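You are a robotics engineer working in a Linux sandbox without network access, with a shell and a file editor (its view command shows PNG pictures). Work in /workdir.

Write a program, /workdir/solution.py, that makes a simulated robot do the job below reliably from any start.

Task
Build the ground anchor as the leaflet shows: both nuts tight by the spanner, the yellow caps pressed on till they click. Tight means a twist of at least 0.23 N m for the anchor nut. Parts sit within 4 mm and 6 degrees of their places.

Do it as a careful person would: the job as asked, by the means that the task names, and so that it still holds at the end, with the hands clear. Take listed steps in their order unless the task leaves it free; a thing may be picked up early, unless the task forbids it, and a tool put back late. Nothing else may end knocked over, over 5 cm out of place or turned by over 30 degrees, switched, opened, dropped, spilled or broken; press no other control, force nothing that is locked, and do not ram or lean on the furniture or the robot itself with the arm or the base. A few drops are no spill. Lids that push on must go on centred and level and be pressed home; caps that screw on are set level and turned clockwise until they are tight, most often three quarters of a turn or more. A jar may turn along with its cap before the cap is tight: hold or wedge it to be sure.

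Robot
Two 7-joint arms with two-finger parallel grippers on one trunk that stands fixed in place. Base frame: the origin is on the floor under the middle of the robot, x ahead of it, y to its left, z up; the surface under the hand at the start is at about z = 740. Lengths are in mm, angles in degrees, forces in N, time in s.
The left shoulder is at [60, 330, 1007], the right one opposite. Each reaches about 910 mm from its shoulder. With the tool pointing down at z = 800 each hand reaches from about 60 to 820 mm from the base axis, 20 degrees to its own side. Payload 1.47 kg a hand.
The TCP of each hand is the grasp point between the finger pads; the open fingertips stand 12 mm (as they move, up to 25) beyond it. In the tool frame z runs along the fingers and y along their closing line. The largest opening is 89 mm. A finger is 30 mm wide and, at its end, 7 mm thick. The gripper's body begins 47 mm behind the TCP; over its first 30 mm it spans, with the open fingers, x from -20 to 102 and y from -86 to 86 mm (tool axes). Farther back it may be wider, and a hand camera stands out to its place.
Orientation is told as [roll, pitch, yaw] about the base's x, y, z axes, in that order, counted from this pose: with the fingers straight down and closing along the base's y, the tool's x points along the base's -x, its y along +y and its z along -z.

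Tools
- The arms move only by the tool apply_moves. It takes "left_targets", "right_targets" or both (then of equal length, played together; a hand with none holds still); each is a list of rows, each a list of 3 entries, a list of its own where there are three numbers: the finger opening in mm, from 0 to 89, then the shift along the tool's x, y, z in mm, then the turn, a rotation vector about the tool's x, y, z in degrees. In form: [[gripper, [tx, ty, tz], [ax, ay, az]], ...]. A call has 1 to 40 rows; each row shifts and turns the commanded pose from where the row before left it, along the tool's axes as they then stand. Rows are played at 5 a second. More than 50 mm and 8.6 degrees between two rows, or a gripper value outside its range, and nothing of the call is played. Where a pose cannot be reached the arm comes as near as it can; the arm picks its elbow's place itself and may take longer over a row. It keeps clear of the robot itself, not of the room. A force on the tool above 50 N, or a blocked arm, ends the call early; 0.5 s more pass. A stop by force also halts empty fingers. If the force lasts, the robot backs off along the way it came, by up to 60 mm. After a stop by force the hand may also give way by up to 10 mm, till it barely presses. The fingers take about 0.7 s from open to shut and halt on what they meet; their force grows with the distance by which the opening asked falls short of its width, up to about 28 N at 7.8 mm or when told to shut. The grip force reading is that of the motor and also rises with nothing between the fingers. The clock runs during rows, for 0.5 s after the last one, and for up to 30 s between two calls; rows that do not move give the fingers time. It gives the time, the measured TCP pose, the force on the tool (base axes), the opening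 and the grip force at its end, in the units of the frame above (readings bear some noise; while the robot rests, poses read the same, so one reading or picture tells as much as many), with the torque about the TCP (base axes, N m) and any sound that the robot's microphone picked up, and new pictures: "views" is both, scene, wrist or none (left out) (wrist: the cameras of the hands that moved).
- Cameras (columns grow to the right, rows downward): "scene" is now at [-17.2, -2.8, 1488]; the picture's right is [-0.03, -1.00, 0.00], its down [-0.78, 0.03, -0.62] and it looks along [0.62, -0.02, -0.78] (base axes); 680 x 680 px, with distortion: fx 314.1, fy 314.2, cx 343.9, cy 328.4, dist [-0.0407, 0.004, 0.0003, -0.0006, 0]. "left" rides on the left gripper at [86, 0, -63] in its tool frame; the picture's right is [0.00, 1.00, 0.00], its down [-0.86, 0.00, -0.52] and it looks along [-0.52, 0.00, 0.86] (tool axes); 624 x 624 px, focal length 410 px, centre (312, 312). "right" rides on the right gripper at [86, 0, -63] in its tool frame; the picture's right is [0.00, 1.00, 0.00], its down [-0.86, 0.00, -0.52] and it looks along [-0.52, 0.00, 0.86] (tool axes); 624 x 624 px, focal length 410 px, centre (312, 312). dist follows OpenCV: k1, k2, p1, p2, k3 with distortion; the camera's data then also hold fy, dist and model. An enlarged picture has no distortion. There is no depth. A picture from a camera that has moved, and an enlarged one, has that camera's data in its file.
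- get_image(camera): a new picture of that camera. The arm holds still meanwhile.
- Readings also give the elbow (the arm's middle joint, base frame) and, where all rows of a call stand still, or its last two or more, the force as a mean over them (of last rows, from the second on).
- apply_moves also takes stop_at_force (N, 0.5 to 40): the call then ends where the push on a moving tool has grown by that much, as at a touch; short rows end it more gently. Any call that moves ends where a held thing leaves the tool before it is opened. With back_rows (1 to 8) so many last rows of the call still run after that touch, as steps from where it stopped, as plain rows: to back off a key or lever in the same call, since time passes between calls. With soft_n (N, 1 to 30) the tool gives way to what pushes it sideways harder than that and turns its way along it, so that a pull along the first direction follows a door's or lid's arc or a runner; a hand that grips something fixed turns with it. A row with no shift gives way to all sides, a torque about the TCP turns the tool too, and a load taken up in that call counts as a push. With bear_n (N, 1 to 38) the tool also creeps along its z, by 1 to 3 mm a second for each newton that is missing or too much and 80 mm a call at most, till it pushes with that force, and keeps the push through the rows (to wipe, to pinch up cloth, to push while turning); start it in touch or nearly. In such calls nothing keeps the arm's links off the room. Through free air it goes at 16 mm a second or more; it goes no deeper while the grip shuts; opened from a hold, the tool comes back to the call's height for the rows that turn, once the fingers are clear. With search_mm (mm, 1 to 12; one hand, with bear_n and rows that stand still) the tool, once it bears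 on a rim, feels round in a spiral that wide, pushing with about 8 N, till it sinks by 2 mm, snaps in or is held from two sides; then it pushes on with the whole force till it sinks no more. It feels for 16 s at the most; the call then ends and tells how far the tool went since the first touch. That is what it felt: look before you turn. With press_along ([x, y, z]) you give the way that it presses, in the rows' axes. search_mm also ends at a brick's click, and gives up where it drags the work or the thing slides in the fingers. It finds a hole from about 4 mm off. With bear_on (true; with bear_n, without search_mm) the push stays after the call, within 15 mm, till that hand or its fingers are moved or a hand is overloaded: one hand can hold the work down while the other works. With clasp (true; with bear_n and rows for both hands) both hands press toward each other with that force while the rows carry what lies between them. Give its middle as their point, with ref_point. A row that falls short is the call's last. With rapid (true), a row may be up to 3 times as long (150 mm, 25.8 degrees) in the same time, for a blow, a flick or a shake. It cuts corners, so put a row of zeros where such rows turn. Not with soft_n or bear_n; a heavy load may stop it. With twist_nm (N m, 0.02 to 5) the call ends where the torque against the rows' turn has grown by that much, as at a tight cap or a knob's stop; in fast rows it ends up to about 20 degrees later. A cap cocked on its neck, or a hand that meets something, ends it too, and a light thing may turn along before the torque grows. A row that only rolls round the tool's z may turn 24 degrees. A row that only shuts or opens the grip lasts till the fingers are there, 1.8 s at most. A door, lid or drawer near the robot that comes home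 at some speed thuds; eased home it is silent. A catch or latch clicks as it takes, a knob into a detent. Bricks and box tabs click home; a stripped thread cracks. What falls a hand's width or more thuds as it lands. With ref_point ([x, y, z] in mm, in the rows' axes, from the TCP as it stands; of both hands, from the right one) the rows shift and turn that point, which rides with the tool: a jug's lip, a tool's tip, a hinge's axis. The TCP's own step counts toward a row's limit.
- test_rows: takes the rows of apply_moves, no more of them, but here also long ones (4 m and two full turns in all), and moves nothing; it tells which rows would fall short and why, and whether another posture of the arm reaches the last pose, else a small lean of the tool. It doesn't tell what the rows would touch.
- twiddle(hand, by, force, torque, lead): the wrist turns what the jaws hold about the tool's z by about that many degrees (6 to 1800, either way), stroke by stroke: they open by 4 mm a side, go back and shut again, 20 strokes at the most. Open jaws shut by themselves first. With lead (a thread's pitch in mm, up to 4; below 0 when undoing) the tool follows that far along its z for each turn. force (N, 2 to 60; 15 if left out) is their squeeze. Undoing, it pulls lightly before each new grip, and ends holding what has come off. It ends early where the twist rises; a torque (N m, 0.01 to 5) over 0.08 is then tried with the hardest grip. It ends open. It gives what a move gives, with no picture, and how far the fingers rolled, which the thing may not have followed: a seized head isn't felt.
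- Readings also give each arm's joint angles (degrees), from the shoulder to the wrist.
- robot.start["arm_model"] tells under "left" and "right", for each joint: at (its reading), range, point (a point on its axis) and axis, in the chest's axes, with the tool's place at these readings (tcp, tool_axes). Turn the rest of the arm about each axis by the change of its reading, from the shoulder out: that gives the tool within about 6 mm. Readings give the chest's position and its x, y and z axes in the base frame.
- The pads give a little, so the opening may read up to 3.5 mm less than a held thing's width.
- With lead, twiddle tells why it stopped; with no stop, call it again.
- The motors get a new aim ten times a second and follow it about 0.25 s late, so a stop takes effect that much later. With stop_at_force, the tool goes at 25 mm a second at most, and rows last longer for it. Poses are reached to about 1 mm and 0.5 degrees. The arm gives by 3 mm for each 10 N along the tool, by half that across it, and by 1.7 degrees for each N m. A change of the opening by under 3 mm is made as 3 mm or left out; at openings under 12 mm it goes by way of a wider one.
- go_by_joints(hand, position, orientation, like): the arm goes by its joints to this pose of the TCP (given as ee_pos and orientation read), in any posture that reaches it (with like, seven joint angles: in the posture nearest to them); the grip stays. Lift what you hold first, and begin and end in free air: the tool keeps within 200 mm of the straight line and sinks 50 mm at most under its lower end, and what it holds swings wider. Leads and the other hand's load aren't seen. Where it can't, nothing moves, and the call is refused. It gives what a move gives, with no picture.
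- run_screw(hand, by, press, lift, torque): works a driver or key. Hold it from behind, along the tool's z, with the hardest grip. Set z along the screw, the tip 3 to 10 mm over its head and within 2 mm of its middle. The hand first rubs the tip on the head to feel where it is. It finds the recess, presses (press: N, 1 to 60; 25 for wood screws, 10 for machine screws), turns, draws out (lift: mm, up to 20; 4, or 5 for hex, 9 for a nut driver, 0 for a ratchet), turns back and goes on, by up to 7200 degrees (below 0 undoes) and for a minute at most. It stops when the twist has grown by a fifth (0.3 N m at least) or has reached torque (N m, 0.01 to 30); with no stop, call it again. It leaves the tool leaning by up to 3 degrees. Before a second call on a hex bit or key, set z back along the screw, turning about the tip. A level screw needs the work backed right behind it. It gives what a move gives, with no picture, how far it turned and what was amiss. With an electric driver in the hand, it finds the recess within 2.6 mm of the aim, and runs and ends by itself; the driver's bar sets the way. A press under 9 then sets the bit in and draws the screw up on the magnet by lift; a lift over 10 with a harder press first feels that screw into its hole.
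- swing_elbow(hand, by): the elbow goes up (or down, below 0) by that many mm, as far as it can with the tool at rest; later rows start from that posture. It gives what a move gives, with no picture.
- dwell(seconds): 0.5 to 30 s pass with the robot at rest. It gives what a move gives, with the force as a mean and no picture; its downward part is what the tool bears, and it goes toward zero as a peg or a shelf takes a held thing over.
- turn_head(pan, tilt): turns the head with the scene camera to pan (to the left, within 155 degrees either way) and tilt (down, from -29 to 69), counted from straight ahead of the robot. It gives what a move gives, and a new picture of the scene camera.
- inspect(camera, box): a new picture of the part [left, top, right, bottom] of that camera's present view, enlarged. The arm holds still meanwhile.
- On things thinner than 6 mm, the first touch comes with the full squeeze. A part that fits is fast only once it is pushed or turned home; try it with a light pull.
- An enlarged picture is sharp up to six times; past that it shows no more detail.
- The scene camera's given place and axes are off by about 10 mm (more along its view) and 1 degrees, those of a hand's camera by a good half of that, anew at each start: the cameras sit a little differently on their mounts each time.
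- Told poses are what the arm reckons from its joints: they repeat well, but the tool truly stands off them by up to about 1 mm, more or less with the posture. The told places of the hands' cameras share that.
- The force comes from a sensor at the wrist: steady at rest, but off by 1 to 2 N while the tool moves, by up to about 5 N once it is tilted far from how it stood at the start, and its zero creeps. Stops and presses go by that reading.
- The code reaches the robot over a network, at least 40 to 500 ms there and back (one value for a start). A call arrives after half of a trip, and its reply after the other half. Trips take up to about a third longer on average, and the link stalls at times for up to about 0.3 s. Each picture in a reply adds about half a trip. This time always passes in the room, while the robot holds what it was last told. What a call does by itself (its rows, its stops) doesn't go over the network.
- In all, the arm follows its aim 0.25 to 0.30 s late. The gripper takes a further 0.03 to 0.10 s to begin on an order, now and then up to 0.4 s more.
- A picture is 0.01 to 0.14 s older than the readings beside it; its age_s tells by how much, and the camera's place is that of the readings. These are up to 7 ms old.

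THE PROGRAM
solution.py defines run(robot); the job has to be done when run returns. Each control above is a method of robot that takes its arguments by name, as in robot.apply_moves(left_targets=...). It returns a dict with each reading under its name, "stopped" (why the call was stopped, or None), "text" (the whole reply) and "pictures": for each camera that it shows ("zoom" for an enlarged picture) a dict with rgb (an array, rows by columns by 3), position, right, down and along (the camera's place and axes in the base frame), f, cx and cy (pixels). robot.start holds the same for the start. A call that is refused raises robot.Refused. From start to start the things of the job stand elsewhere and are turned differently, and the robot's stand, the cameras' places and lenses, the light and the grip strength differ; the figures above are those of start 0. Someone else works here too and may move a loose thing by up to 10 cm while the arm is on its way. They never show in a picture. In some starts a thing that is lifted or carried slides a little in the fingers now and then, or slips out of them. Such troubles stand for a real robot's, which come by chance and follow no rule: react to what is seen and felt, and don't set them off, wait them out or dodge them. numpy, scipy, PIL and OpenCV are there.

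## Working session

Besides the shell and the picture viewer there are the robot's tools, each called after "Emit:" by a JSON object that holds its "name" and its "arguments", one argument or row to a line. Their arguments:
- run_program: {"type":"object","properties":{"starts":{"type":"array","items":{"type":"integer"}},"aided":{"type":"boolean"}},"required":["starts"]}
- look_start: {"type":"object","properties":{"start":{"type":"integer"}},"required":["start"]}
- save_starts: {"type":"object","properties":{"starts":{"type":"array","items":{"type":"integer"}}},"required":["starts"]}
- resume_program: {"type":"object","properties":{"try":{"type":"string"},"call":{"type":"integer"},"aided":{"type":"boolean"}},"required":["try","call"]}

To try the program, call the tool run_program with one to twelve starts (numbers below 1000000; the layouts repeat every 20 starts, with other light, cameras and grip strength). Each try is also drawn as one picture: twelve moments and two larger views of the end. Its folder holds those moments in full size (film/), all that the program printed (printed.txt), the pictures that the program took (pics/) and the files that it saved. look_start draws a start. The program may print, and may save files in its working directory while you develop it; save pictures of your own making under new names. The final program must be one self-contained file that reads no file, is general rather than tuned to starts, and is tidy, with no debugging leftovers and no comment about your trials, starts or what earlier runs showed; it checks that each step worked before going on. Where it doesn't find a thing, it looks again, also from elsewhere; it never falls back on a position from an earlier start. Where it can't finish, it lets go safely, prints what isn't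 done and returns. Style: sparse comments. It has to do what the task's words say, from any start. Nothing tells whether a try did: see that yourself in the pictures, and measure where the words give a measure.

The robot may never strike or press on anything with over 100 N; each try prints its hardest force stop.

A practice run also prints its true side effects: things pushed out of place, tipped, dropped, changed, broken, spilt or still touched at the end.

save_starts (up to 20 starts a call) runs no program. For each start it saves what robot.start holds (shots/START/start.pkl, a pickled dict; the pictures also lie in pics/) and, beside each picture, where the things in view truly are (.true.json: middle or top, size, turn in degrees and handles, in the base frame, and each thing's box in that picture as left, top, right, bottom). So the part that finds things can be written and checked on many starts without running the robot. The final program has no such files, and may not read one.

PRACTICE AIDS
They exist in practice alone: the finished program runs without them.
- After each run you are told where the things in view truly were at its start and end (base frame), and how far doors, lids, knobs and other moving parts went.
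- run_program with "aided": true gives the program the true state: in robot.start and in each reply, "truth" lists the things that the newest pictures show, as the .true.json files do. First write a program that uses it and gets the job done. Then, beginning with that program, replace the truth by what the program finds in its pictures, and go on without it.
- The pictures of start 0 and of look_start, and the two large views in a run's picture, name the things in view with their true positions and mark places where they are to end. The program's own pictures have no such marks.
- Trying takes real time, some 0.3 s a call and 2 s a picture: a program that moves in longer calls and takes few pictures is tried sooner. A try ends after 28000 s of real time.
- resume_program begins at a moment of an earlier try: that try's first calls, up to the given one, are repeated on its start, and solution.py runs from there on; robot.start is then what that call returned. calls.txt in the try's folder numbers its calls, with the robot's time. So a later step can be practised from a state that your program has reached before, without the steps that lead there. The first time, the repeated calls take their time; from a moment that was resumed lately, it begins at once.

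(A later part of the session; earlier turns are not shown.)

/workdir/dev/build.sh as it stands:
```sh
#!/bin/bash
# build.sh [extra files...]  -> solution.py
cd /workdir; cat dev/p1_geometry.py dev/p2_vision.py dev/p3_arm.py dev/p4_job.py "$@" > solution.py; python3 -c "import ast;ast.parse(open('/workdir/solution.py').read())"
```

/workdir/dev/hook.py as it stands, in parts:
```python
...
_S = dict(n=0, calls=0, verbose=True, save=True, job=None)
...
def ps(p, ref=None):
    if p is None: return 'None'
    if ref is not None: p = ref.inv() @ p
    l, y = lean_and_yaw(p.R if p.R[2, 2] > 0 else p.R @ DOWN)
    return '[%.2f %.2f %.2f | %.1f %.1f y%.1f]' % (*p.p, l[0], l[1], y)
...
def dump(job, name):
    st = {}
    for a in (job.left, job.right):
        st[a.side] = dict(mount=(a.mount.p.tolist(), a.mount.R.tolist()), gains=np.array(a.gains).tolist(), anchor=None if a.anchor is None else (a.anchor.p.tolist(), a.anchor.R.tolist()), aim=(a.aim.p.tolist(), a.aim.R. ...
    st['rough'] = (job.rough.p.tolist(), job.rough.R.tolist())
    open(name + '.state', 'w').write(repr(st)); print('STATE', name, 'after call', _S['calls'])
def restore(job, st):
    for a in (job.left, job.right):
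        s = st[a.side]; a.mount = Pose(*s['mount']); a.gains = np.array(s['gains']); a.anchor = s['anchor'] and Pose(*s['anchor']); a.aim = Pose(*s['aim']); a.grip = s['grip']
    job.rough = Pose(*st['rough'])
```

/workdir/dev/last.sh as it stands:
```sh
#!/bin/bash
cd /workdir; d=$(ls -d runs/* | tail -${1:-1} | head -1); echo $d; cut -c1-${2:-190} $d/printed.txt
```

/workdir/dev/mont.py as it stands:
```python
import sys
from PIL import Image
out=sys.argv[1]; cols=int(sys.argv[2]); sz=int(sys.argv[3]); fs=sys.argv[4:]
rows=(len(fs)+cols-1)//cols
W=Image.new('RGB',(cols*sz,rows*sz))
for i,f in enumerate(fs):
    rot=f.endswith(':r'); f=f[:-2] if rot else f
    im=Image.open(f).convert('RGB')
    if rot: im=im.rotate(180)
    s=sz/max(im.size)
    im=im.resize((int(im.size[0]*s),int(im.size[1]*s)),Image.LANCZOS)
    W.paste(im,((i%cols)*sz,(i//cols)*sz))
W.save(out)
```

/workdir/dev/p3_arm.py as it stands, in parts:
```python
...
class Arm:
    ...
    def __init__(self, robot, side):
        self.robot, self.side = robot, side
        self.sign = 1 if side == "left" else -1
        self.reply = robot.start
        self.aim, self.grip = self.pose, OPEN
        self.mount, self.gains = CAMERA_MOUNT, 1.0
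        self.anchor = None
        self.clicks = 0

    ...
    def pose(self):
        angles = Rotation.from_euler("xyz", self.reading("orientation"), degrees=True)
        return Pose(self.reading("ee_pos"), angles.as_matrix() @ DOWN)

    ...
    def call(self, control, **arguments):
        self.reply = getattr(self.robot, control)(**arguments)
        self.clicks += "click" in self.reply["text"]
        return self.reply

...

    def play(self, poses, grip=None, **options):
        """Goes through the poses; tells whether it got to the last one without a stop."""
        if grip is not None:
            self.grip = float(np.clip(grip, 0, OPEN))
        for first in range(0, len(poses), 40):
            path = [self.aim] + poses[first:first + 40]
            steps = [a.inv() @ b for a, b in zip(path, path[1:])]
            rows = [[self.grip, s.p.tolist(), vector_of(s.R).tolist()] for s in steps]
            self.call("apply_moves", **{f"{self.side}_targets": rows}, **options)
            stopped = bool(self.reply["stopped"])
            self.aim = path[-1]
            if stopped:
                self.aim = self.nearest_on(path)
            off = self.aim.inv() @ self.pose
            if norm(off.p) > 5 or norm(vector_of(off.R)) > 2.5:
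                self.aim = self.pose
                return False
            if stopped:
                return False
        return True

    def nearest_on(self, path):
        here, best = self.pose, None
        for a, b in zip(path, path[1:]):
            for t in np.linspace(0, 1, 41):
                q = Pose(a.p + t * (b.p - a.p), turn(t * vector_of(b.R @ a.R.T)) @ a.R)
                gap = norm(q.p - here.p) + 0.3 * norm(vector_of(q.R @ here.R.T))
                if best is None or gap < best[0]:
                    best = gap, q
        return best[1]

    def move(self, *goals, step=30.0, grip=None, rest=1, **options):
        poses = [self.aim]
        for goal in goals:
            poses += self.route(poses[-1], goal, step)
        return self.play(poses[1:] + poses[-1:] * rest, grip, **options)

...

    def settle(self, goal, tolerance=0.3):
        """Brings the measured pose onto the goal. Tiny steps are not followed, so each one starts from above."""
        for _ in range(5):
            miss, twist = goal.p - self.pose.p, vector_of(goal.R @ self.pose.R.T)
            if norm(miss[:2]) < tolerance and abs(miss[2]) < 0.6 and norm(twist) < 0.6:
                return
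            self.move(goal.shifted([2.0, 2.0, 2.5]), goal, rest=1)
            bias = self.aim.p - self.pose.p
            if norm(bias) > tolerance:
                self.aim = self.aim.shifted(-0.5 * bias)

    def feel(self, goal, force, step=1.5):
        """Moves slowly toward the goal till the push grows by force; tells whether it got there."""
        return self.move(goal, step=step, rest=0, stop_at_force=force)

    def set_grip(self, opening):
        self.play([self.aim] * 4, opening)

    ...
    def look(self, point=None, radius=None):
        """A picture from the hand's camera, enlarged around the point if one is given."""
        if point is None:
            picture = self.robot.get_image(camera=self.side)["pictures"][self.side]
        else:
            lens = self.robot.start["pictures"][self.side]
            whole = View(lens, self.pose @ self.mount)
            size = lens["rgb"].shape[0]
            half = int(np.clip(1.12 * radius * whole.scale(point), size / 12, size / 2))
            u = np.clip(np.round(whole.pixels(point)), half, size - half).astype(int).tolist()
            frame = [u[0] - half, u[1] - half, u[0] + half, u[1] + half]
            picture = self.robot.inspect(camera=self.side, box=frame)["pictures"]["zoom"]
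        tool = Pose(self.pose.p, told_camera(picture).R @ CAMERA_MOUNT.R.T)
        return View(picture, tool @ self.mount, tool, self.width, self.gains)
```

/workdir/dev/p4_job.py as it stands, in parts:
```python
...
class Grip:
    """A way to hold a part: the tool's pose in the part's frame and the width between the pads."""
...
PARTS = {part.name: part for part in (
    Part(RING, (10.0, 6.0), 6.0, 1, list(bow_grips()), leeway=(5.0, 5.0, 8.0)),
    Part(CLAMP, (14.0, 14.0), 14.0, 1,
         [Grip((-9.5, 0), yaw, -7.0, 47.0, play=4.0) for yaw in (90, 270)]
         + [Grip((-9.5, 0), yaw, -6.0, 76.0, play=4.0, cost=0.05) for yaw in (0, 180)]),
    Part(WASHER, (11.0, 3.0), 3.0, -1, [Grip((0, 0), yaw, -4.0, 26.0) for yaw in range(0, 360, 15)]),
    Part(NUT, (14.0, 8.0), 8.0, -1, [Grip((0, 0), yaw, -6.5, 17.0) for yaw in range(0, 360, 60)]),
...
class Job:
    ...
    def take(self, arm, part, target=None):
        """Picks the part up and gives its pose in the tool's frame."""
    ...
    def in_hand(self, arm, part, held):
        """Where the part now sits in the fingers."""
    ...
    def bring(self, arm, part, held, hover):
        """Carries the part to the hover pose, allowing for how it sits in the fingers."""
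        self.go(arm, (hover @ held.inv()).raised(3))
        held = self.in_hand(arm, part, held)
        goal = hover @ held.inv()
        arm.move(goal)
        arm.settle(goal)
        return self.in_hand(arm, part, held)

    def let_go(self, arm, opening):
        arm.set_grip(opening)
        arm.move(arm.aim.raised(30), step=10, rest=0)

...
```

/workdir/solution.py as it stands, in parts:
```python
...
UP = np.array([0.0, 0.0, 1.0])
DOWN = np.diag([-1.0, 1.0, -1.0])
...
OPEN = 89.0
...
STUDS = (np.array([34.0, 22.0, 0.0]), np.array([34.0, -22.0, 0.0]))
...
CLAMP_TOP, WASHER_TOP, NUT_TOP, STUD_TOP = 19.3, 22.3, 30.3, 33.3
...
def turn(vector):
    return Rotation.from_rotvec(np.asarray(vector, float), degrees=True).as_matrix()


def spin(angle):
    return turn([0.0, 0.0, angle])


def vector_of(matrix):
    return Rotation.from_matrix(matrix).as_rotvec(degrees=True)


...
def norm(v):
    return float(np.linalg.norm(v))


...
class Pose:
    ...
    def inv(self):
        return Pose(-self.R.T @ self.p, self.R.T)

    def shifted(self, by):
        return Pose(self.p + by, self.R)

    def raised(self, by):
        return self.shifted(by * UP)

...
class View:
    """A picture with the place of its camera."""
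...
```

```bash
cd /workdir; for r in 004 005 006; do echo == $r; sed -n '/^def run/,$p' runs/${r}_start2/solution.py | tail -32 | cut -c1-220; done; echo; cut -c1-150 runs/006_start2/printed.txt | head -70
```

```text
== 004
def run(robot):
    b=Bot(robot)
    h='right'
    b.move('left',[330,420,1050],rpy(0,0,0))
    b.move(h,[440,0,900],rpy(0,0,0),tail=2)
    p0,R=b.pose(h); c=np.zeros(3); a=np.zeros(3); o0=np.array(b.last[h+'_orientation'])
    def step(rows,tag='',**kw):
        nonlocal c,a
        b.raw(h,[[89,list(map(float,t)),list(map(float,r))] for t,r in rows],**kw)
        for t,r in rows: c+=R0@np.array(t,float); a+=R0@np.array(r,float)
        print(tag,'cmd',c.round(2),a.round(2),'err',(b.pose(h)[0]-p0-c).round(2),(np.array(b.last[h+'_orientation'])-o0-a).round(2))
    Z=[0,0,0]
    for i in range(8): step([([.2,0,0],Z)],'x.2')
    for i in range(4): step([([0,3.3,0],Z)],'y3.3')
    for i in range(4): step([([1.3,1.3,1.3],Z)],'1.3')
    for i in range(4): step([([-2.3,-2.6,2.2],Z)],'2.3')
    for i in range(3): step([([5.3,5.3,5.3],Z),([-5,-5,-5],Z)],'there-back')
    for i in range(3): step([([5.3,5.3,5.3],Z),(Z,Z),(Z,Z),([-5,-5,-5],Z),(Z,Z),(Z,Z)],'there-wait-back')
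    for i in range(3): step([([.3,.3,-5],Z)],'z5+.3')
    for i in range(3): step([([.3,.3,5],Z)]*3,'3x z5+.3')
    for i in range(5): step([(Z,[0,0,.15])],'yaw.15')
    for i in range(3): step([(Z,[0,0,1.15])],'yaw1.15')
    for i in range(2): step([(Z,[0,0,-2.1])],'yaw-2.1')
    for i in range(3): step([([.3,.3,-5],Z)],'force z5+.3',stop_at_force=10)
    for i in range(3): step([([.3,.3,0],Z)],'force .3',stop_at_force=10)
    for i in range(3): step([([10.3,10.3,-10.3],Z)],'10.3')
    for i in range(3): step([(Z,Z)],'0')
== 005
    b=Bot(robot)
    b.move('right',[330,-420,1050],rpy(0,0,0))
    h='left'; R=rpy(0,0,0)
    b.move(h,[290,240,850],R)
    for g in (89,76,60,47,34,26,17,12,0):
        b.move(h,[285,240,790],R,g=g,tail=3)
        b.move(h,[285,240,755],R,g=g,step=1.0,stop_at_force=3)
        b.show(h,f'g{g}')
        b.last=robot.dwell(seconds=.5); b.show(h,'   ')
    b.move(h,[300,240,900],R,g=89)
    k=0
    for (r,p,y) in [(0,30,0),(0,0,60),(0,10,130),(0,0,-40)]:
        for n,S,w in (('ring',[457,196,763],68),('clamp',[355,230,760],50)):
            R=rpy(r,p,y); b.move(h,viewpose(S,200,R),R,tail=1); w=410*w/200
            b.zoom(h,[312-w,312-w,312+w,312+w],f'{n}{k}')
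        k+=1
    b.move(h,[330,420,1050],rpy(0,0,0))
    h='right';k=0
    for (r,p,y) in [(0,30,0),(0,0,0),(0,10,-90),(0,10,-180),(0,10,-270)]:
        for n,S,w in (('jaw',[280,-80,767],26),('span',[280,-11,767],95),('cap',[340,-215,760],22)):
            R=rpy(r,p,y); d=200 if n=='span' else 170; b.move(h,viewpose(S,d,R),R,tail=1); w=410*w/d
            b.zoom(h,[312-w,312-w,312+w,312+w],f'{n}{k}')
        k+=1
    b.move(h,[330,-300,1000],rpy(0,0,-140));b.move(h,[330,-300,1000],rpy(0,0,0))
    b.move('left',[380,150,1000],rpy(0,0,90))
    R=Rot.from_euler('z',90,degrees=True).as_matrix()@rpy(0,-55,0)
    b.move(h,[330,-300,1000],rpy(0,0,40))
    b.move(h,viewpose([380,150,1030],400,R),R); b.show(h)
    for g in (89,55,34,17):
        b.move('left',[380,150,1000],rpy(0,0,90),g=g,tail=4)
        b.zoom(h,[200,200,424,424],f'fg{g}')
        pickle.dump(b.last,open(f'fg{g}.last','wb'))
== 006
            P = shape.outline(pose, v.camera.p)[0]
            for u in v.pixels(P[v.shows(P)]): cv2.circle(im, tuple(np.round(u * 8).astype(int).tolist()), 9, (0, 255, 0) if sup > .5 else (255, 0, 255), -1, cv2.LINE_AA, 3)
            cv2.putText(im, f'v{n}', (5, 22), 0, .8, (255, 255, 0), 2)
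            cv2.imwrite(f"o{n:03d}.jpg", im[:, :, ::-1])
    return pose, sup
_cal = Job.calibrate
def _k(self, arm):
    vb = _S['verbose']; _S['verbose'] = False
    _cal(self, arm); _S['verbose'] = vb
    d = CAMERA_MOUNT.inv() @ arm.mount
    print('CAL', arm.side, d.p, vector_of(d.R), ps(arm.anchor), arm.gains, 'call', _S['calls'])
Job.calibrate = _k
def dump(job, name):
    st = {}
    for a in (job.left, job.right):
        st[a.side] = dict(mount=(a.mount.p.tolist(), a.mount.R.tolist()), gains=np.array(a.gains).tolist(), anchor=None if a.anchor is None else (a.anchor.p.tolist(), a.anchor.R.tolist()), aim=(a.aim.p.tolist(), a.aim.R.
    st['rough'] = (job.rough.p.tolist(), job.rough.R.tolist())
    open(name + '.state', 'w').write(repr(st)); print('STATE', name, 'after call', _S['calls'])
def restore(job, st):
    for a in (job.left, job.right):
        s = st[a.side]; a.mount = Pose(*s['mount']); a.gains = np.array(s['gains']); a.anchor = s['anchor'] and Pose(*s['anchor']); a.aim = Pose(*s['aim']); a.grip = s['grip']
    job.rough = Pose(*st['rough'])
def run(robot):
    j=Job(robot); j.find_anchor()
    a=j.use(j.left); A=a.anchor
    print('RING'); held,short=j.fit(a,'ring',A@Pose([GROOVE_X,0,PLATE+6]),38); print('short',short); j.let_go(a,24)
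    print('CLAMP'); held,short=j.fit(a,'clamp',A@Pose([34,0,CLAMP_TOP]),STUD_TOP-CLAMP_TOP+14+2); print('short',short); j.let_go(a,a.width+10)
    a=j.use(j.right); A=a.anchor
    dump(j,'clamp')
    for s in STUDS:
        print('WASHER'); held,short=j.fit(a,'washer',A@Pose(s+WASHER_TOP*UP),STUD_TOP-WASHER_TOP+3+2); print('short',short); j.let_go(a,34)
    dump(j,'washers')

  #1 t2.9 r apply p[329.8 -390.4 1022.3] o[-0.1 0.2 0.2] F[0.2 0.0 -0.1] T[0.0 0.02 0.01] w88.7/0.0
Traceback (most recent call last):
  File "solution.py", line 874, in run
    a=j.use(j.left); A=a.anchor
  File "solution.py", line 613, in use
    self.calibrate(arm)
    ~~~~~~~~~~~~~~^^^^^
  File "solution.py", line 858, in _k
    _cal(self, arm); _S['verbose'] = vb
    ~~~~^^^^^^^^^^^
  File "solution.py", line 647, in calibrate
    view = arm.look()
  File "solution.py", line 829, in _l
    v = _look(self, point, radius); _S['n'] += 1; v.n = _S['n']
  File "solution.py", line 547, in look
    tool = Pose(self.pose.p, told_camera(picture).R @ CAMERA_MOUNT.R.T)
                ^^^^^^^^^
  File "solution.py", line 442, in pose
    angles = Rotation.from_euler("xyz", self.reading("orientation"), degrees=True)
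                                        ~~~~~~~~~~~~^^^^^^^^^^^^^^^
  File "solution.py", line 438, in reading
    return np.array(self.reply[f"{self.side}_{name}"], float)
                    ~~~~~~~~~~^^^^^^^^^^^^^^^^^^^^^^^
KeyError: 'left_orientation'
```

```bash
cd /workdir; cut -c1-130 runs/004_start2/printed.txt | head -70; head -5 runs/007_start2/calls.txt | cut -c1-300
```

```text
x.2 cmd [-0.2  0.   0. ] [0. 0. 0.] err [ 0.2 -0.2  0. ] [0. 0. 0.]
x.2 cmd [-0.4  0.   0. ] [0. 0. 0.] err [ 0.4 -0.2  0. ] [0. 0. 0.]
x.2 cmd [-0.6  0.   0. ] [0. 0. 0.] err [ 0.6 -0.2  0. ] [0. 0. 0.]
x.2 cmd [-0.8  0.   0. ] [0. 0. 0.] err [-0.2  0.  -0.1] [0. 0. 0.]
x.2 cmd [-1.  0.  0.] [0. 0. 0.] err [ 0.   0.  -0.1] [0. 0. 0.]
x.2 cmd [-1.2  0.   0. ] [0. 0. 0.] err [ 0.2  0.  -0.1] [0. 0. 0.]
x.2 cmd [-1.4  0.   0. ] [0. 0. 0.] err [ 0.4  0.  -0.1] [0. 0. 0.]
x.2 cmd [-1.6  0.   0. ] [0. 0. 0.] err [ 0.6  0.  -0.1] [0. 0. 0.]
y3.3 cmd [-1.6  3.3  0. ] [0. 0. 0.] err [-0.6 -0.1 -0.5] [-0.1  0.   0. ]
y3.3 cmd [-1.6  6.6  0. ] [0. 0. 0.] err [ 0.  -0.1 -0.3] [-0.1  0.   0. ]
y3.3 cmd [-1.6  9.9  0. ] [0. 0. 0.] err [ 0.2 -0.2  0.2] [0. 0. 0.]
y3.3 cmd [-1.6 13.2  0. ] [0. 0. 0.] err [ 0.2 -0.3  0. ] [-0.1  0.   0. ]
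1.3 cmd [-2.9 14.5 -1.3] [0. 0. 0.] err [ 0.4 -0.2  0.3] [0. 0. 0.]
1.3 cmd [-4.2 15.8 -2.6] [0. 0. 0.] err [-0.5 -0.2 -0.5] [-0.1  0.   0.1]
1.3 cmd [-5.5 17.1 -3.9] [0. 0. 0.] err [ 0.  -0.4 -0.2] [0. 0. 0.]
1.3 cmd [-6.8 18.4 -5.2] [0. 0. 0.] err [ 0.  -0.2  0.3] [0. 0. 0.]
2.3 cmd [-4.5 15.8 -7.4] [0. 0. 0.] err [0.3 0.2 0.1] [0. 0. 0.]
2.3 cmd [-2.2 13.2 -9.6] [0. 0. 0.] err [-0.5 -0.2 -0.1] [0. 0. 0.]
2.3 cmd [  0.1  10.6 -11.8] [0. 0. 0.] err [-0.7  0.3 -0. ] [-0.1  0.1  0.1]
2.3 cmd [  2.4   8.  -14. ] [0. 0. 0.] err [-0.1  0.2  0.1] [0. 0. 0.]
there-back cmd [  2.1   8.3 -14.3] [0. 0. 0.] err [-0.2  0.2  0.2] [0. 0. 0.]
there-back cmd [  1.8   8.6 -14.6] [0. 0. 0.] err [-0.3  0.2  0.1] [0.  0.  0.1]
there-back cmd [  1.5   8.9 -14.9] [0. 0. 0.] err [-0.1  0.9  0.2] [0.  0.  0.1]
there-wait-back cmd [  1.2   9.2 -15.2] [0. 0. 0.] err [-0.1 -0.1  0.1] [0. 0. 0.]
there-wait-back cmd [  0.9   9.5 -15.5] [0. 0. 0.] err [-0.2  0.1  0.3] [0. 0. 0.]
there-wait-back cmd [  0.6   9.8 -15.8] [0. 0. 0.] err [-0.1 -0.  -0.2] [0. 0. 0.]
z5+.3 cmd [  0.3  10.1 -10.8] [0. 0. 0.] err [ 0.1 -0.1 -0. ] [0. 0. 0.]
z5+.3 cmd [ 0.  10.4 -5.8] [0. 0. 0.] err [0.4 0.3 0.5] [0. 0. 0.]
z5+.3 cmd [-0.3 10.7 -0.8] [0. 0. 0.] err [-0.5 -0.2  0.2] [0. 0. 0.]
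3x z5+.3 cmd [ -1.2  11.6 -15.8] [0. 0. 0.] err [-0.3 -0.6 -0.6] [-0.1  0.1  0. ]
3x z5+.3 cmd [ -2.1  12.5 -30.8] [0. 0. 0.] err [ 0.2  0.2 -0. ] [-0.1  0.   0. ]
3x z5+.3 cmd [ -3.   13.4 -45.8] [0. 0. 0.] err [-0.3 -0.1 -0.1] [-0.1  0.   0. ]
yaw.15 cmd [ -3.   13.4 -45.8] [ 0.    0.   -0.15] err [-0.4 -0.   0.2] [ 0.    0.   -0.35]
yaw.15 cmd [ -3.   13.4 -45.8] [ 0.   0.  -0.3] err [-0.4 -0.   0.1] [ 0.   0.  -0.2]
yaw.15 cmd [ -3.   13.4 -45.8] [ 0.    0.   -0.45] err [-0.4 -0.   0.1] [ 0.    0.   -0.05]
yaw.15 cmd [ -3.   13.4 -45.8] [ 0.   0.  -0.6] err [-0.4 -0.   0.1] [0.  0.  0.1]
yaw.15 cmd [ -3.   13.4 -45.8] [ 0.    0.   -0.75] err [-0.4 -0.   0.1] [ 0.    0.   -0.25]
yaw1.15 cmd [ -3.   13.4 -45.8] [ 0.   0.  -1.9] err [-0.4 -0.   0.1] [ 0.   0.  -0.1]
yaw1.15 cmd [ -3.   13.4 -45.8] [ 0.    0.   -3.05] err [-0.4 -0.   0.1] [-0.1   0.   -0.15]
yaw1.15 cmd [ -3.   13.4 -45.8] [ 0.   0.  -4.2] err [-0.4 -0.1 -0. ] [-0.1  0.  -0. ]
yaw-2.1 cmd [ -3.   13.4 -45.8] [ 0.   0.  -2.1] err [-0.4 -0.1 -0.1] [-0.1  0.  -0.1]
yaw-2.1 cmd [ -3.   13.4 -45.8] [0. 0. 0.] err [-0.7  0.1 -0.1] [ 0.   0.1 -0.2]
force z5+.3 cmd [ -3.3  13.7 -40.8] [0. 0. 0.] err [0.5 0.5 0.5] [-0.1  0.  -0.2]
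force z5+.3 cmd [ -3.6  14.  -35.8] [0. 0. 0.] err [ 0.3 -0.   0.6] [ 0.   0.  -0.2]
force z5+.3 cmd [ -3.9  14.3 -30.8] [0. 0. 0.] err [ 0.2  0.1 -0.5] [-0.1  0.  -0.2]
force .3 cmd [ -4.2  14.6 -30.8] [0. 0. 0.] err [ 0.1 -0.5 -0.2] [-0.1  0.  -0.2]
force .3 cmd [ -4.5  14.9 -30.8] [0. 0. 0.] err [ 0.6  0.3 -0.2] [-0.1  0.  -0.2]
force .3 cmd [ -4.8  15.2 -30.8] [0. 0. 0.] err [-0.1 -0.1 -0. ] [-0.1  0.  -0.2]
10.3 cmd [-15.1  25.5 -20.5] [0. 0. 0.] err [ 0.1 -0.4  0. ] [ 0.1 -0.1 -0.2]
10.3 cmd [-25.4  35.8 -10.2] [0. 0. 0.] err [-0.2  0.6  0.3] [ 0.1  0.  -0.2]
10.3 cmd [-35.7  46.1   0.1] [0. 0. 0.] err [-0.4 -0.3 -0.1] [ 0.1 -0.1 -0.2]
0 cmd [-35.7  46.1   0.1] [0. 0. 0.] err [-0.3 -0.3 -0.1] [ 0.1 -0.1 -0.2]
0 cmd [-35.7  46.1   0.1] [0. 0. 0.] err [-0.3 -0.3 -0.1] [ 0.1 -0.1 -0.2]
0 cmd [-35.7  46.1   0.1] [0. 0. 0.] err [-0.3 -0.3 -0.1] [ 0.1 -0.1 -0.2]
1 0.3 s get_image
2 3.2 s apply_moves
3 5.4 s apply_moves
4 5.7 s get_image
5 7.7 s apply_moves
```

```bash
cd /workdir; python3 - <<'E'
import re
s=open('dev/p3_arm.py').read()
old=s[s.index("    def play("):s.index("    def nearest_on(")]
new='''    def play(self, poses, grip=None, **options):
        """Goes through the poses; tells whether it got to the last one without a stop."""
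        if grip is not None:
            self.grip = float(np.clip(grip, 0, OPEN))
        for first in range(0, len(poses), 40):
            path = [self.aim] + poses[first:first + 40]
            steps = [a.inv() @ b for a, b in zip(path, path[1:])]
            rows = [[self.grip, s.p.tolist(), vector_of(s.R).tolist()] for s in steps]
            self.call("apply_moves", **{f"{self.side}_targets": rows}, **options)
            if self.reply["stopped"]:
                self.aim = self.nearest_on(path)
                self.follow(0.0)
                return False
            self.aim = path[-1]
            if not self.follow(0.4 if max(norm(s.p) for s in steps) > 1.9 else 0.0):
                return False
        return True

    def follow(self, share):
        """Draws the reckoned aim toward the measured pose; tells whether the two roughly agreed."""
        miss, twist = self.pose.p - self.aim.p, vector_of(self.pose.R @ self.aim.R.T)
        if norm(miss) > (1.3 if share else 5.0) or norm(twist) > 2.5:
            share = 1.0
        self.aim = Pose(self.aim.p + share * miss, turn(share * twist) @ self.aim.R)
        return norm(miss) < 6 and norm(twist) < 3

'''
s=s.replace(old,new)
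old=s[s.index("    def settle("):s.index("    def feel(")]
s=s.replace(old,'')
s=s.replace('''    def set_grip(''','''    def bear(self, force, rows=3, **options):
        """Pushes along the fingers with that force."""
        self.call("apply_moves", **{f"{self.side}_targets": [[self.grip, [0, 0, 0], [0, 0, 0]]] * rows},
                  bear_n=force, **options)
        self.aim = self.pose

    def twiddle(self, by, **options):
        self.call("twiddle", hand=self.side, by=by, **options)
        self.aim, self.grip = self.pose, self.width

    def set_grip(''')
s=s.replace('''lens = self.robot.start["pictures"][self.side]
            whole = View(lens, self.pose @ self.mount)
            size = lens["rgb"].shape[0]''','''whole = View(self.lens, self.pose @ self.mount)
            size = whole.image.shape[0]''')
s=s.replace('''        self.reply = robot.start
''','''        self.reply, self.lens = robot.start, robot.start["pictures"][side]
''')
open('dev/p3_arm.py','w').write(s)
s=open('dev/p4_job.py').read()
s=s.replace('''        arm.move(goal)
        arm.settle(goal)
''','''        arm.move(goal)
''').replace("Grip((0, 0), yaw, -4.0, 26.0)","Grip((0, 0), yaw, -6.0, 26.0)")
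open('dev/p4_job.py','w').write(s)
s=open('dev/hook.py').read()
s+='''class _Proxy:
    def __init__(s, robot):
        s._r = robot; s.Refused = robot.Refused
        s.start = dict(robot.dwell(seconds=0.5)); s.start['pictures'] = {c: robot.get_image(camera=c)['pictures'][c] for c in ('left', 'right')}
    def __getattr__(s, k): return getattr(s._r, k)
def resumed(robot, st, call):
    j = Job(_Proxy(robot)); restore(j, st); _S['calls'] = call + 3; _S['job'] = j
    return j
'''
open('dev/hook.py','w').write(s)
E
cat > dev/mk.sh <<'E'
#!/bin/bash
# mk.sh test.py [statefile] -> solution.py with hook, STATE and test
cd /workdir
if [ -n "$2" ]; then echo "STATE = $(cat $2)" > /tmp/state.py; else echo "" > /tmp/state.py; fi
dev/build.sh dev/hook.py /tmp/state.py $1
E
chmod +x dev/mk.sh
cat > dev/t2.py <<'E'
def run(robot):
    j=resumed(robot,STATE,74); a=j.right; A=a.anchor; a.aim=a.pose
    for k,s in enumerate(STUDS):
        print('WASHER'); part=PARTS['washer']
        held=j.take(a,part)
        target=A@Pose(s+WASHER_TOP*UP); target=Pose(target.p, spin(A.yaw + (Pose(R=DOWN) @ held).yaw))
        held=j.bring(a,part,held,target.raised(14+5).shifted([0,2.0*k,0]))
        goal=target.shifted([0,2.0*k,0])@held.inv(); print('goal',ps(goal))
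        ok=a.feel(goal.raised(5),3); print('ok',ok,'short',a.pose.p[2]-goal.p[2])
        if not ok:
            a.bear(8,search_mm=4); print('short',a.pose.p[2]-goal.p[2])
            j.in_hand(a,part,held)
        j.let_go(a,34)
    dump(j,'washers')
    s=STUDS[0]; part=PARTS['nut']
    held=j.take(a,part)
    target=A@Pose(s+NUT_TOP*UP); target=Pose(target.p, spin(A.yaw + (Pose(R=DOWN) @ held).yaw))
    held=j.bring(a,part,held,target.raised(11+5))
    goal=target@held.inv(); print('goal',ps(goal))
    dump(j,'nuthover')
    ok=a.feel(goal.raised(5),3); print('ok',ok,'short',a.pose.p[2]-goal.p[2])
    j.in_hand(a,part,held)
    a.bear(6); print('short',a.pose.p[2]-goal.p[2])
    j.in_hand(a,part,held)
    a.twiddle(360,lead=1.5,torque=0.06); print('short',a.pose.p[2]-goal.p[2])
    a.look(target.p,30)
E
dev/mk.sh dev/t2.py runs/007_start2/clamp.state; sed -n 72,76p runs/007_start2/calls.txt
```

```text
72 134.0 s inspect
73 138.1 s apply_moves
74 138.4 s inspect
75 144.9 s apply_moves
76 145.2 s inspect
```

Emit:
{"name": "resume_program", "arguments": {
  "try": "007_start2",
  "call": 74
}}

```text
start 2: the program crashed; ended at 201 s after 35 calls; force stops 0; side effects: anchor washer1 is still touched; picture: runs/008_start2/film.png
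truly, at the start (base frame, mm): anchor ring middle [457.0, 196.0, 763.0], turned -162.0 degrees; ring clamp middle [355.0, 230.0, 758.0], turned -90.0 degrees; thick washer middle [480.0, -145.0, 760.0], turned -90.0 degrees; thick washer middle [480.0, -215.0, 760.0], turned -90.0 degrees; anchor nut middle [410.0, -145.0, 761.0], turned -90.0 degrees; nut cap middle [340.0, -145.0, 759.0], turned -90.0 degrees; anchor nut middle [410.0, -215.0, 761.0], turned -90.0 degrees; nut cap middle [340.0, -215.0, 759.0], turned -90.0 degrees; anchor slab middle [412.0, 20.0, 789.0], turned -90.0 degrees; ground anchor board middle [390.0, 20.0, 752.0], turned -90.0 degrees; fitting spanner middle [280.0, -11.0, 764.0], turned -90.0 degrees; anchor leaflet middle [712.0, 26.0, 873.0], turned -98.0 degrees
truly, at the end (base frame, mm): anchor ring middle [394.0, 19.0, 799.0], turned -90.0 degrees; ring clamp middle [436.0, 20.0, 805.0], turned -90.0 degrees; thick washer middle [445.0, 43.0, 813.0], turned -89.0 degrees; thick washer middle [445.0, -2.0, 823.0], turned -89.0 degrees; anchor nut middle [410.0, -145.0, 761.0], turned -90.0 degrees; nut cap middle [340.0, -145.0, 759.0], turned -90.0 degrees; anchor nut middle [410.0, -215.0, 761.0], turned -90.0 degrees; nut cap middle [340.0, -215.0, 759.0], turned -90.0 degrees; anchor slab middle [413.0, 20.0, 789.0], turned -90.0 degrees; ground anchor board middle [390.0, 20.0, 752.0], turned -90.0 degrees; fitting spanner middle [280.0, -11.0, 764.0], turned -90.0 degrees; anchor leaflet middle [712.0, 26.0, 873.0], turned -98.0 degrees
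412.5 -187.5 989.1] o[-0.1 21.9 0.5] F[0.1 -0.1 -0.4] T[0.02 0.04 0.0] w88.3/0.0
    v6 washer [478.75 -213.96 762.48 | -0.0 -0.0 y-0.0] sup 1.00 col True
  #97 t179.1 r apply p[478.2 -214.3 807.7] o[0.0 0.1 0.1] F[0.1 -0.2 -0.2] T[0.05 0.01 -0.02] w36.5/0.0
    v7 washer [479.27 -216.14 762.56 | -0.1 0.2 y0.0] sup 0.98 col True tool [1.12 -1.83 -45.14 | -0.0 0.1 y-0.1]
  #99 t180.7 r apply p[479.7 -216.5 795.4] o[0.0 0.1 0.1] F[-0.1 -0.1 -0.1] T[0.03 -0.01 -0.01] w36.5/0.0
  #100 t182.3 r apply p[480.1 -215.9 781.9] o[0.0 0.0 0.1] F[-0.1 0.1 -0.2] T[-0.01 0.0 -0.01] w36.5/0.0
  #101 t184.1 r apply p[480.0 -216.0 782.0] o[0.0 0.0 0.1] F[0.1 0.2 -0.1] T[-0.03 0.03 -0.02] w26.0/24.3
  #102 t185.4 r apply p[479.3 -215.3 796.3] o[0.0 0.0 0.1] F[0.0 -0.1 -0.3] T[0.01 0.0 -0.02] w26.0/24.1
  #103 t188.8 r apply p[445.9 0.4 856.2] o[-0.2 -0.1 0.5] F[0.2 -0.1 -0.2] T[0.01 0.03 -0.02] w26.0/24.1
    v8 washer [445.43 0.19 836.77 | -0.3 -0.0 y0.4] sup 0.84 col True tool [-0.49 -0.15 -19.43 | -0.2 0.0 y-0.1]
  #105 t190.5 r apply p[445.5 -0.2 854.1] o[0.0 0.1 0.6] F[0.0 0.2 -0.2] T[-0.03 0.01 -0.01] w26.0/24.5
    v9 washer [444.98 -0.34 834.66 | -0.2 0.2 y0.5] sup 0.84 col True tool [-0.48 -0.15 -19.44 | -0.2 0.0 y-0.1]
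goal [445.00 0.10 834.82 | 0.2 -0.0 y0.6]
  #107 t192.8 r apply p[445.7 0.0 849.3] o[0.0 0.1 0.6] F[0.1 0.0 0.3] T[-0.02 0.02 -0.01] w26.0/24.1 stopped in row 5 (right hand): touch
ok False short 14.476266459167846
  #108 t200.6 r apply p[444.9 -2.8 843.6] o[0.6 -0.5 0.5] F[0.2 0.4 0.1] T[0.03 -0.01 -0.01] w26.0/23.5 the right tool went since the first touch: [-1.1, -3.4, -5.7] stopped in row 3 (right hand): it sank and bears again, or is held from two sides; the commanded pose is now the measured one
short 8.776266459167914
    v10 washer [447.73 -2.70 824.67 | 0.1 0.2 y0.3] sup 0.28 col True tool [2.67 -0.12 -18.96 | -0.5 0.7 y-0.1]
    v10 washer [437.76 -3.54 823.23 | -0.7 -0.9 y0.3] sup 0.24 col True tool [-7.32 -0.91 -20.30 | -1.3 -0.4 y-0.1]
Traceback (most recent call last):
  File "solution.py", line 894, in run
    j.in_hand(a,part,held)
    ~~~~~~~~~^^^^^^^^^^^^^
  File "solution.py", line 785, in in_hand
    raise Trouble(f"the {part.name} is not seen in the fingers")
<run_path>.Trouble: the washer is not seen in the fingers
```

```bash
cd /workdir; dev/last.sh 1 260 | head -28; cd runs/008_start2; python3 ../../dev/mont.py /tmp/m.png 3 500 o004.jpg o009.jpg o010.jpg
```

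```text
runs/008_start2
WASHER
  #78 t146.9 r apply p[413.3 -188.6 988.3] o[0.3 22.0 0.8] F[0.1 -0.1 -0.1] T[0.02 0.02 0.0] w88.7/0.0
    v1 washer [477.96 -144.12 762.41 | 0.0 -0.0 y-0.0] sup 1.00 col True
  #80 t150.8 r apply p[478.4 -143.9 807.4] o[0.0 0.0 0.4] F[0.0 0.0 0.0] T[0.01 0.0 -0.01] w35.9/0.0
    v2 washer [479.29 -145.75 762.63 | -0.0 0.2 y-0.0] sup 0.98 col True tool [0.89 -1.89 -44.76 | -0.1 0.2 y-0.4]
  #82 t152.7 r apply p[479.5 -146.1 795.9] o[0.0 0.1 -0.1] F[-0.1 0.0 -0.2] T[0.01 -0.01 -0.01] w35.9/0.1
  #83 t154.3 r apply p[479.3 -145.1 781.9] o[0.0 0.1 -0.1] F[-0.2 -0.1 -0.1] T[0.02 -0.02 -0.02] w35.9/0.1
  #84 t156.1 r apply p[479.4 -145.5 782.0] o[0.0 0.1 -0.1] F[0.0 -0.2 -0.3] T[0.04 0.0 -0.01] w26.0/25.4
  #85 t157.3 r apply p[479.4 -145.7 796.1] o[0.0 0.1 -0.1] F[-0.1 -0.1 -0.3] T[0.03 -0.01 -0.01] w26.0/25.5
  #86 t160.5 r apply p[443.2 41.6 856.7] o[0.0 0.0 0.7] F[0.2 -0.2 -0.3] T[0.03 0.03 -0.02] w26.0/24.8
    v3 washer [443.02 41.50 837.39 | -0.1 -0.1 y0.8] sup 0.88 col True tool [-0.20 -0.12 -19.31 | -0.1 -0.0 y0.1]
  #88 t162.2 r apply p[444.2 41.9 854.7] o[0.0 0.0 0.7] F[-0.2 0.1 -0.3] T[-0.01 -0.02 -0.02] w26.0/25.3
    v4 washer [443.99 41.79 835.42 | -0.1 -0.0 y0.8] sup 0.86 col True tool [-0.22 -0.12 -19.28 | -0.1 0.0 y0.1]
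goal [444.25 42.09 834.66 | 0.1 -0.0 y0.6]
  #90 t164.6 r apply p[444.5 42.0 848.7] o[0.0 0.0 0.7] F[0.1 -0.4 0.0] T[0.0 0.03 -0.02] w26.0/25.1 stopped in row 6 (right hand): touch
ok False short 14.036259147319356
  #91 t168.2 r apply p[444.3 41.9 837.1] o[-0.3 0.1 0.7] F[0.1 -0.4 -0.1] T[0.01 -0.02 -0.01] w26.0/24.7 the right tool went since the first touch: [-0.1, -0.4, -11.7] stopped in row 3 (right hand): it sank and bears again, or is held from two sides; the comma
short 2.4362591473193334
    v5 washer [444.24 41.69 817.67 | -0.5 -0.4 y0.7] sup 0.67 col True tool [-0.05 -0.11 -19.43 | -0.2 -0.5 y0.1]
  #93 t170.5 r apply p[444.5 41.9 837.1] o[-0.3 0.1 0.6] F[0.1 0.1 -0.2] T[-0.01 0.02 -0.01] w34.0/0.1
  #94 t171.9 r apply p[444.6 41.9 866.8] o[-0.3 0.1 0.6] F[-0.2 0.0 -0.3] T[0.01 -0.03 -0.02] w34.0/0.0
WASHER
  #95 t175.1 r apply p[412.5 -187.5 989.1] o[-0.1 21.9 0.5] F[0.1 -0.1 -0.4] T[0.02 0.04 0.0] w88.3/0.0
    v6 washer [478.75 -213.96 762.48 | -0.0 -0.0 y-0.0] sup 1.00 col True
  #97 t179.1 r apply p[478.2 -214.3 807.7] o[0.0 0.1 0.1] F[0.1 -0.2 -0.2] T[0.05 0.01 -0.02] w36.5/0.0
    v7 washer [479.27 -216.14 762.56 | -0.1 0.2 y0.0] sup 0.98 col True tool [1.12 -1.83 -45.14 | -0.0 0.1 y-0.1]
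  #99 t180.7 r apply p[479.7 -216.5 795.4] o[0.0 0.1 0.1] F[-0.1 -0.1 -0.1] T[0.03 -0.01 -0.01] w36.5/0.0
```

View /tmp/m.png

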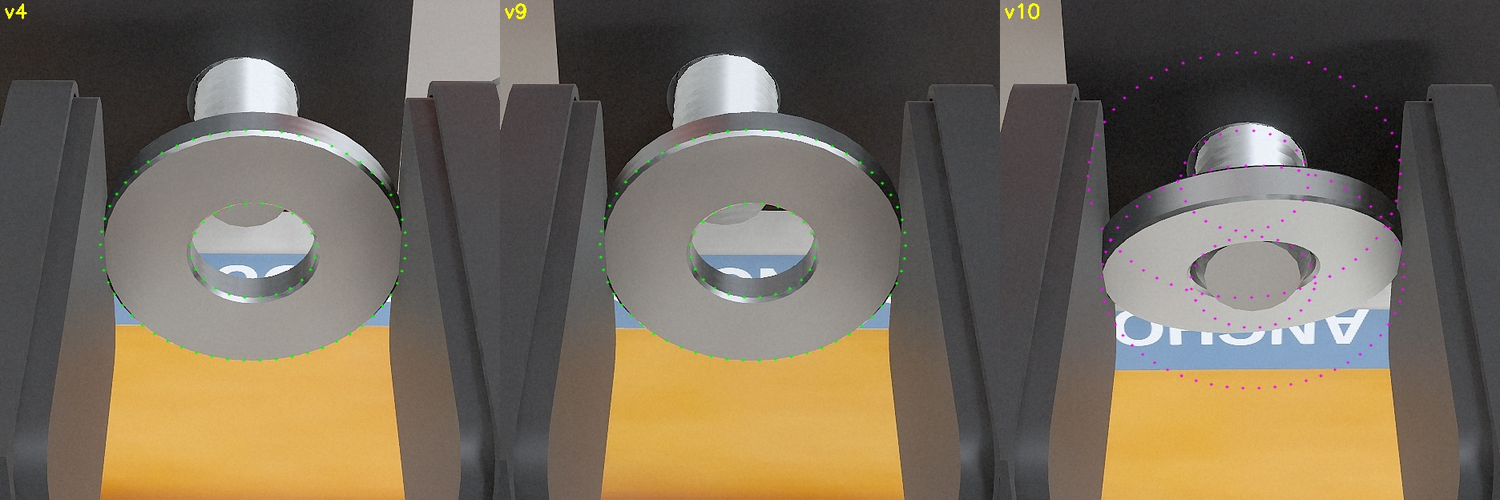

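```bash
cd /workdir; cat > dev/t2.py <<'E'
def run(robot):
    j=resumed(robot,STATE,108); a=j.right; A=a.anchor; a.aim=a.pose; a.grip=16
    j.let_go(a,34)
    a.look(A(STUDS[1]+WASHER_TOP*UP),30)
    dump(j,'washers')
    s=STUDS[0]; part=PARTS['nut']
    held=j.take(a,part)
    target=A@Pose(s+NUT_TOP*UP); target=Pose(target.p, spin(A.yaw + (Pose(R=DOWN) @ held).yaw))
    held=j.bring(a,part,held,target.raised(11+5))
    goal=target@held.inv(); print('goal',ps(goal))
    dump(j,'nuthover')
    ok=a.feel(goal.raised(5),3); print('ok',ok,'short',a.pose.p[2]-goal.p[2])
    j.in_hand(a,part,held)
    a.bear(6); print('short',a.pose.p[2]-goal.p[2])
    j.in_hand(a,part,held)
    a.twiddle(360,lead=1.5,torque=0.06); print('short',a.pose.p[2]-goal.p[2])
    a.look(target.p,30)
    a.twiddle(720,lead=1.5,torque=0.06); print('short',a.pose.p[2]-goal.p[2])
    a.look(target.p,30)
E
dev/mk.sh dev/t2.py runs/007_start2/clamp.state; tail -3 runs/008_start2/calls.txt
```

```text
107 192.8 s apply_moves
108 200.6 s apply_moves
109 200.8 s inspect
```

Emit:
{"name": "resume_program", "arguments": {
  "try": "008_start2",
  "call": 108
}}

```text
start 2: the program ran to its end; ended at 298 s after 26 calls; force stops 0; side effects: none; picture: runs/009_start2/film.png
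truly, at the start (base frame, mm): anchor ring middle [457.0, 196.0, 763.0], turned -162.0 degrees; ring clamp middle [355.0, 230.0, 758.0], turned -90.0 degrees; thick washer middle [480.0, -145.0, 760.0], turned -90.0 degrees; thick washer middle [480.0, -215.0, 760.0], turned -90.0 degrees; anchor nut middle [410.0, -145.0, 761.0], turned -90.0 degrees; nut cap middle [340.0, -145.0, 759.0], turned -90.0 degrees; anchor nut middle [410.0, -215.0, 761.0], turned -90.0 degrees; nut cap middle [340.0, -215.0, 759.0], turned -90.0 degrees; anchor slab middle [412.0, 20.0, 789.0], turned -90.0 degrees; ground anchor board middle [390.0, 20.0, 752.0], turned -90.0 degrees; fitting spanner middle [280.0, -11.0, 764.0], turned -90.0 degrees; anchor leaflet middle [712.0, 26.0, 873.0], turned -98.0 degrees
truly, at the end (base frame, mm): anchor ring middle [394.0, 19.0, 799.0], turned -90.0 degrees; ring clamp middle [436.0, 20.0, 805.0], turned -90.0 degrees; thick washer middle [445.0, 43.0, 813.0], turned -89.0 degrees; thick washer middle [445.0, -1.0, 813.0], turned -91.0 degrees; anchor nut middle [445.0, 42.0, 823.0], turned -90.0 degrees; nut cap middle [340.0, -145.0, 759.0], turned -90.0 degrees; anchor nut middle [410.0, -215.0, 761.0], turned -90.0 degrees; nut cap middle [340.0, -215.0, 759.0], turned -90.0 degrees; anchor slab middle [412.0, 20.0, 789.0], turned -90.0 degrees; ground anchor board middle [390.0, 20.0, 752.0], turned -90.0 degrees; fitting spanner middle [280.0, -11.0, 764.0], turned -90.0 degrees; anchor leaflet middle [712.0, 26.0, 873.0], turned -98.0 degrees
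  #112 t204.5 r apply p[444.9 -2.9 843.6] o[0.6 -0.5 0.5] F[0.1 -0.1 -0.2] T[0.02 0.02 -0.02] w33.6/0.1
  #113 t205.9 r apply p[445.0 -3.2 873.9] o[0.6 -0.5 0.5] F[0.2 -0.1 -0.1] T[0.01 0.03 -0.01] w33.6/0.0
STATE washers after call 114
  #115 t209.3 r apply p[412.2 -187.8 987.9] o[0.3 22.0 0.5] F[0.1 -0.1 -0.1] T[0.02 0.03 -0.01] w88.7/0.0
    v2 nut [408.65 -145.06 765.42 | 0.0 -0.0 y0.3] sup 1.00 col True
  #117 t213.5 r apply p[408.2 -144.6 810.1] o[-0.2 0.1 0.5] F[0.0 0.1 0.0] T[0.0 0.01 -0.02] w26.8/0.0
    v3 nut [409.79 -145.77 765.51 | -0.1 0.1 y0.7] sup 1.00 col True tool [1.60 -1.04 -44.59 | 0.1 0.1 y0.2]
  #119 t215.1 r apply p[409.4 -146.3 798.3] o[-0.2 0.1 0.4] F[0.1 0.0 0.0] T[0.0 0.01 -0.01] w26.8/0.0
  #120 t216.7 r apply p[409.6 -145.2 784.1] o[-0.2 0.1 0.5] F[0.0 -0.2 0.0] T[0.04 0.0 -0.01] w26.8/0.0
  #121 t218.7 r apply p[409.6 -145.3 784.1] o[-0.2 0.0 1.0] F[0.0 0.0 -0.4] T[0.01 -0.01 -0.01] w17.3/23.9
  #122 t219.9 r apply p[409.7 -145.1 798.3] o[-0.2 0.0 1.0] F[0.1 0.1 -0.4] T[-0.01 0.02 -0.02] w17.3/24.4
  #123 t223.1 r apply p[443.9 42.8 862.0] o[0.1 -0.2 0.4] F[-0.2 0.2 -0.2] T[-0.03 -0.02 -0.01] w17.3/24.1
    v4 nut [444.12 42.68 843.58 | 0.2 -0.1 y0.6] sup 0.78 col True tool [0.14 -0.15 -18.43 | 0.1 0.1 y0.2]
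  #125 t224.8 r apply p[443.7 41.6 857.8] o[0.1 -0.2 0.4] F[-0.1 0.1 0.0] T[-0.01 -0.02 -0.01] w17.3/23.3
    v5 nut [443.95 41.48 839.34 | 0.1 -0.2 y0.6] sup 0.79 col True tool [0.18 -0.15 -18.46 | 0.1 0.1 y0.2]
goal [443.84 42.18 841.85 | -0.1 -0.1 y0.1]
STATE nuthover after call 126
  #127 t227.3 r apply p[443.8 41.4 851.1] o[0.0 -0.2 -0.1] F[0.2 0.2 0.1] T[-0.05 0.0 -0.03] w16.7/24.0 stopped in row 7 (right hand): touch
ok False short 9.249329322979634
    v6 nut [444.37 41.25 832.54 | -0.0 0.1 y0.2] sup 0.81 col True tool [0.51 -0.15 -18.56 | -0.0 0.3 y0.3]
  #129 t229.2 r apply p[443.8 41.4 851.1] o[0.0 -0.2 -0.1] F[-1.2 -2.4 6.1] T[-0.09 0.08 -0.02] w17.3/24.0
short 9.249329322979634
    v7 nut [444.40 41.23 832.53 | -0.0 0.1 y0.1] sup 0.79 col True tool [0.54 -0.16 -18.57 | -0.0 0.3 y0.3]
  #131 t248.9 r twidd p[445.5 41.5 849.9] o[0.0 0.3 -179.8] F[0.0 0.3 -0.2] T[-0.05 0.0 -0.02] w26.4/0.1 fingers rolled: 360.0 strokes: 3
short 8.049329322979588
  #133 t297.4 r twidd p[445.1 41.6 847.7] o[0.4 0.3 179.6] F[0.3 -0.1 -0.2] T[0.02 0.04 -0.02] w26.4/0.0 fingers rolled: 720.0 strokes: 6
short 5.849329322979656
```

```bash
cd /workdir/runs/009_start2; python3 ../../dev/mont.py /tmp/m.png 3 500 v001.png o003.jpg o005.jpg o007.jpg v008.png v009.png; tail -4 calls.txt
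```

```text
131 248.9 s twiddle
132 249.2 s inspect
133 297.4 s twiddle
134 297.7 s inspect
```

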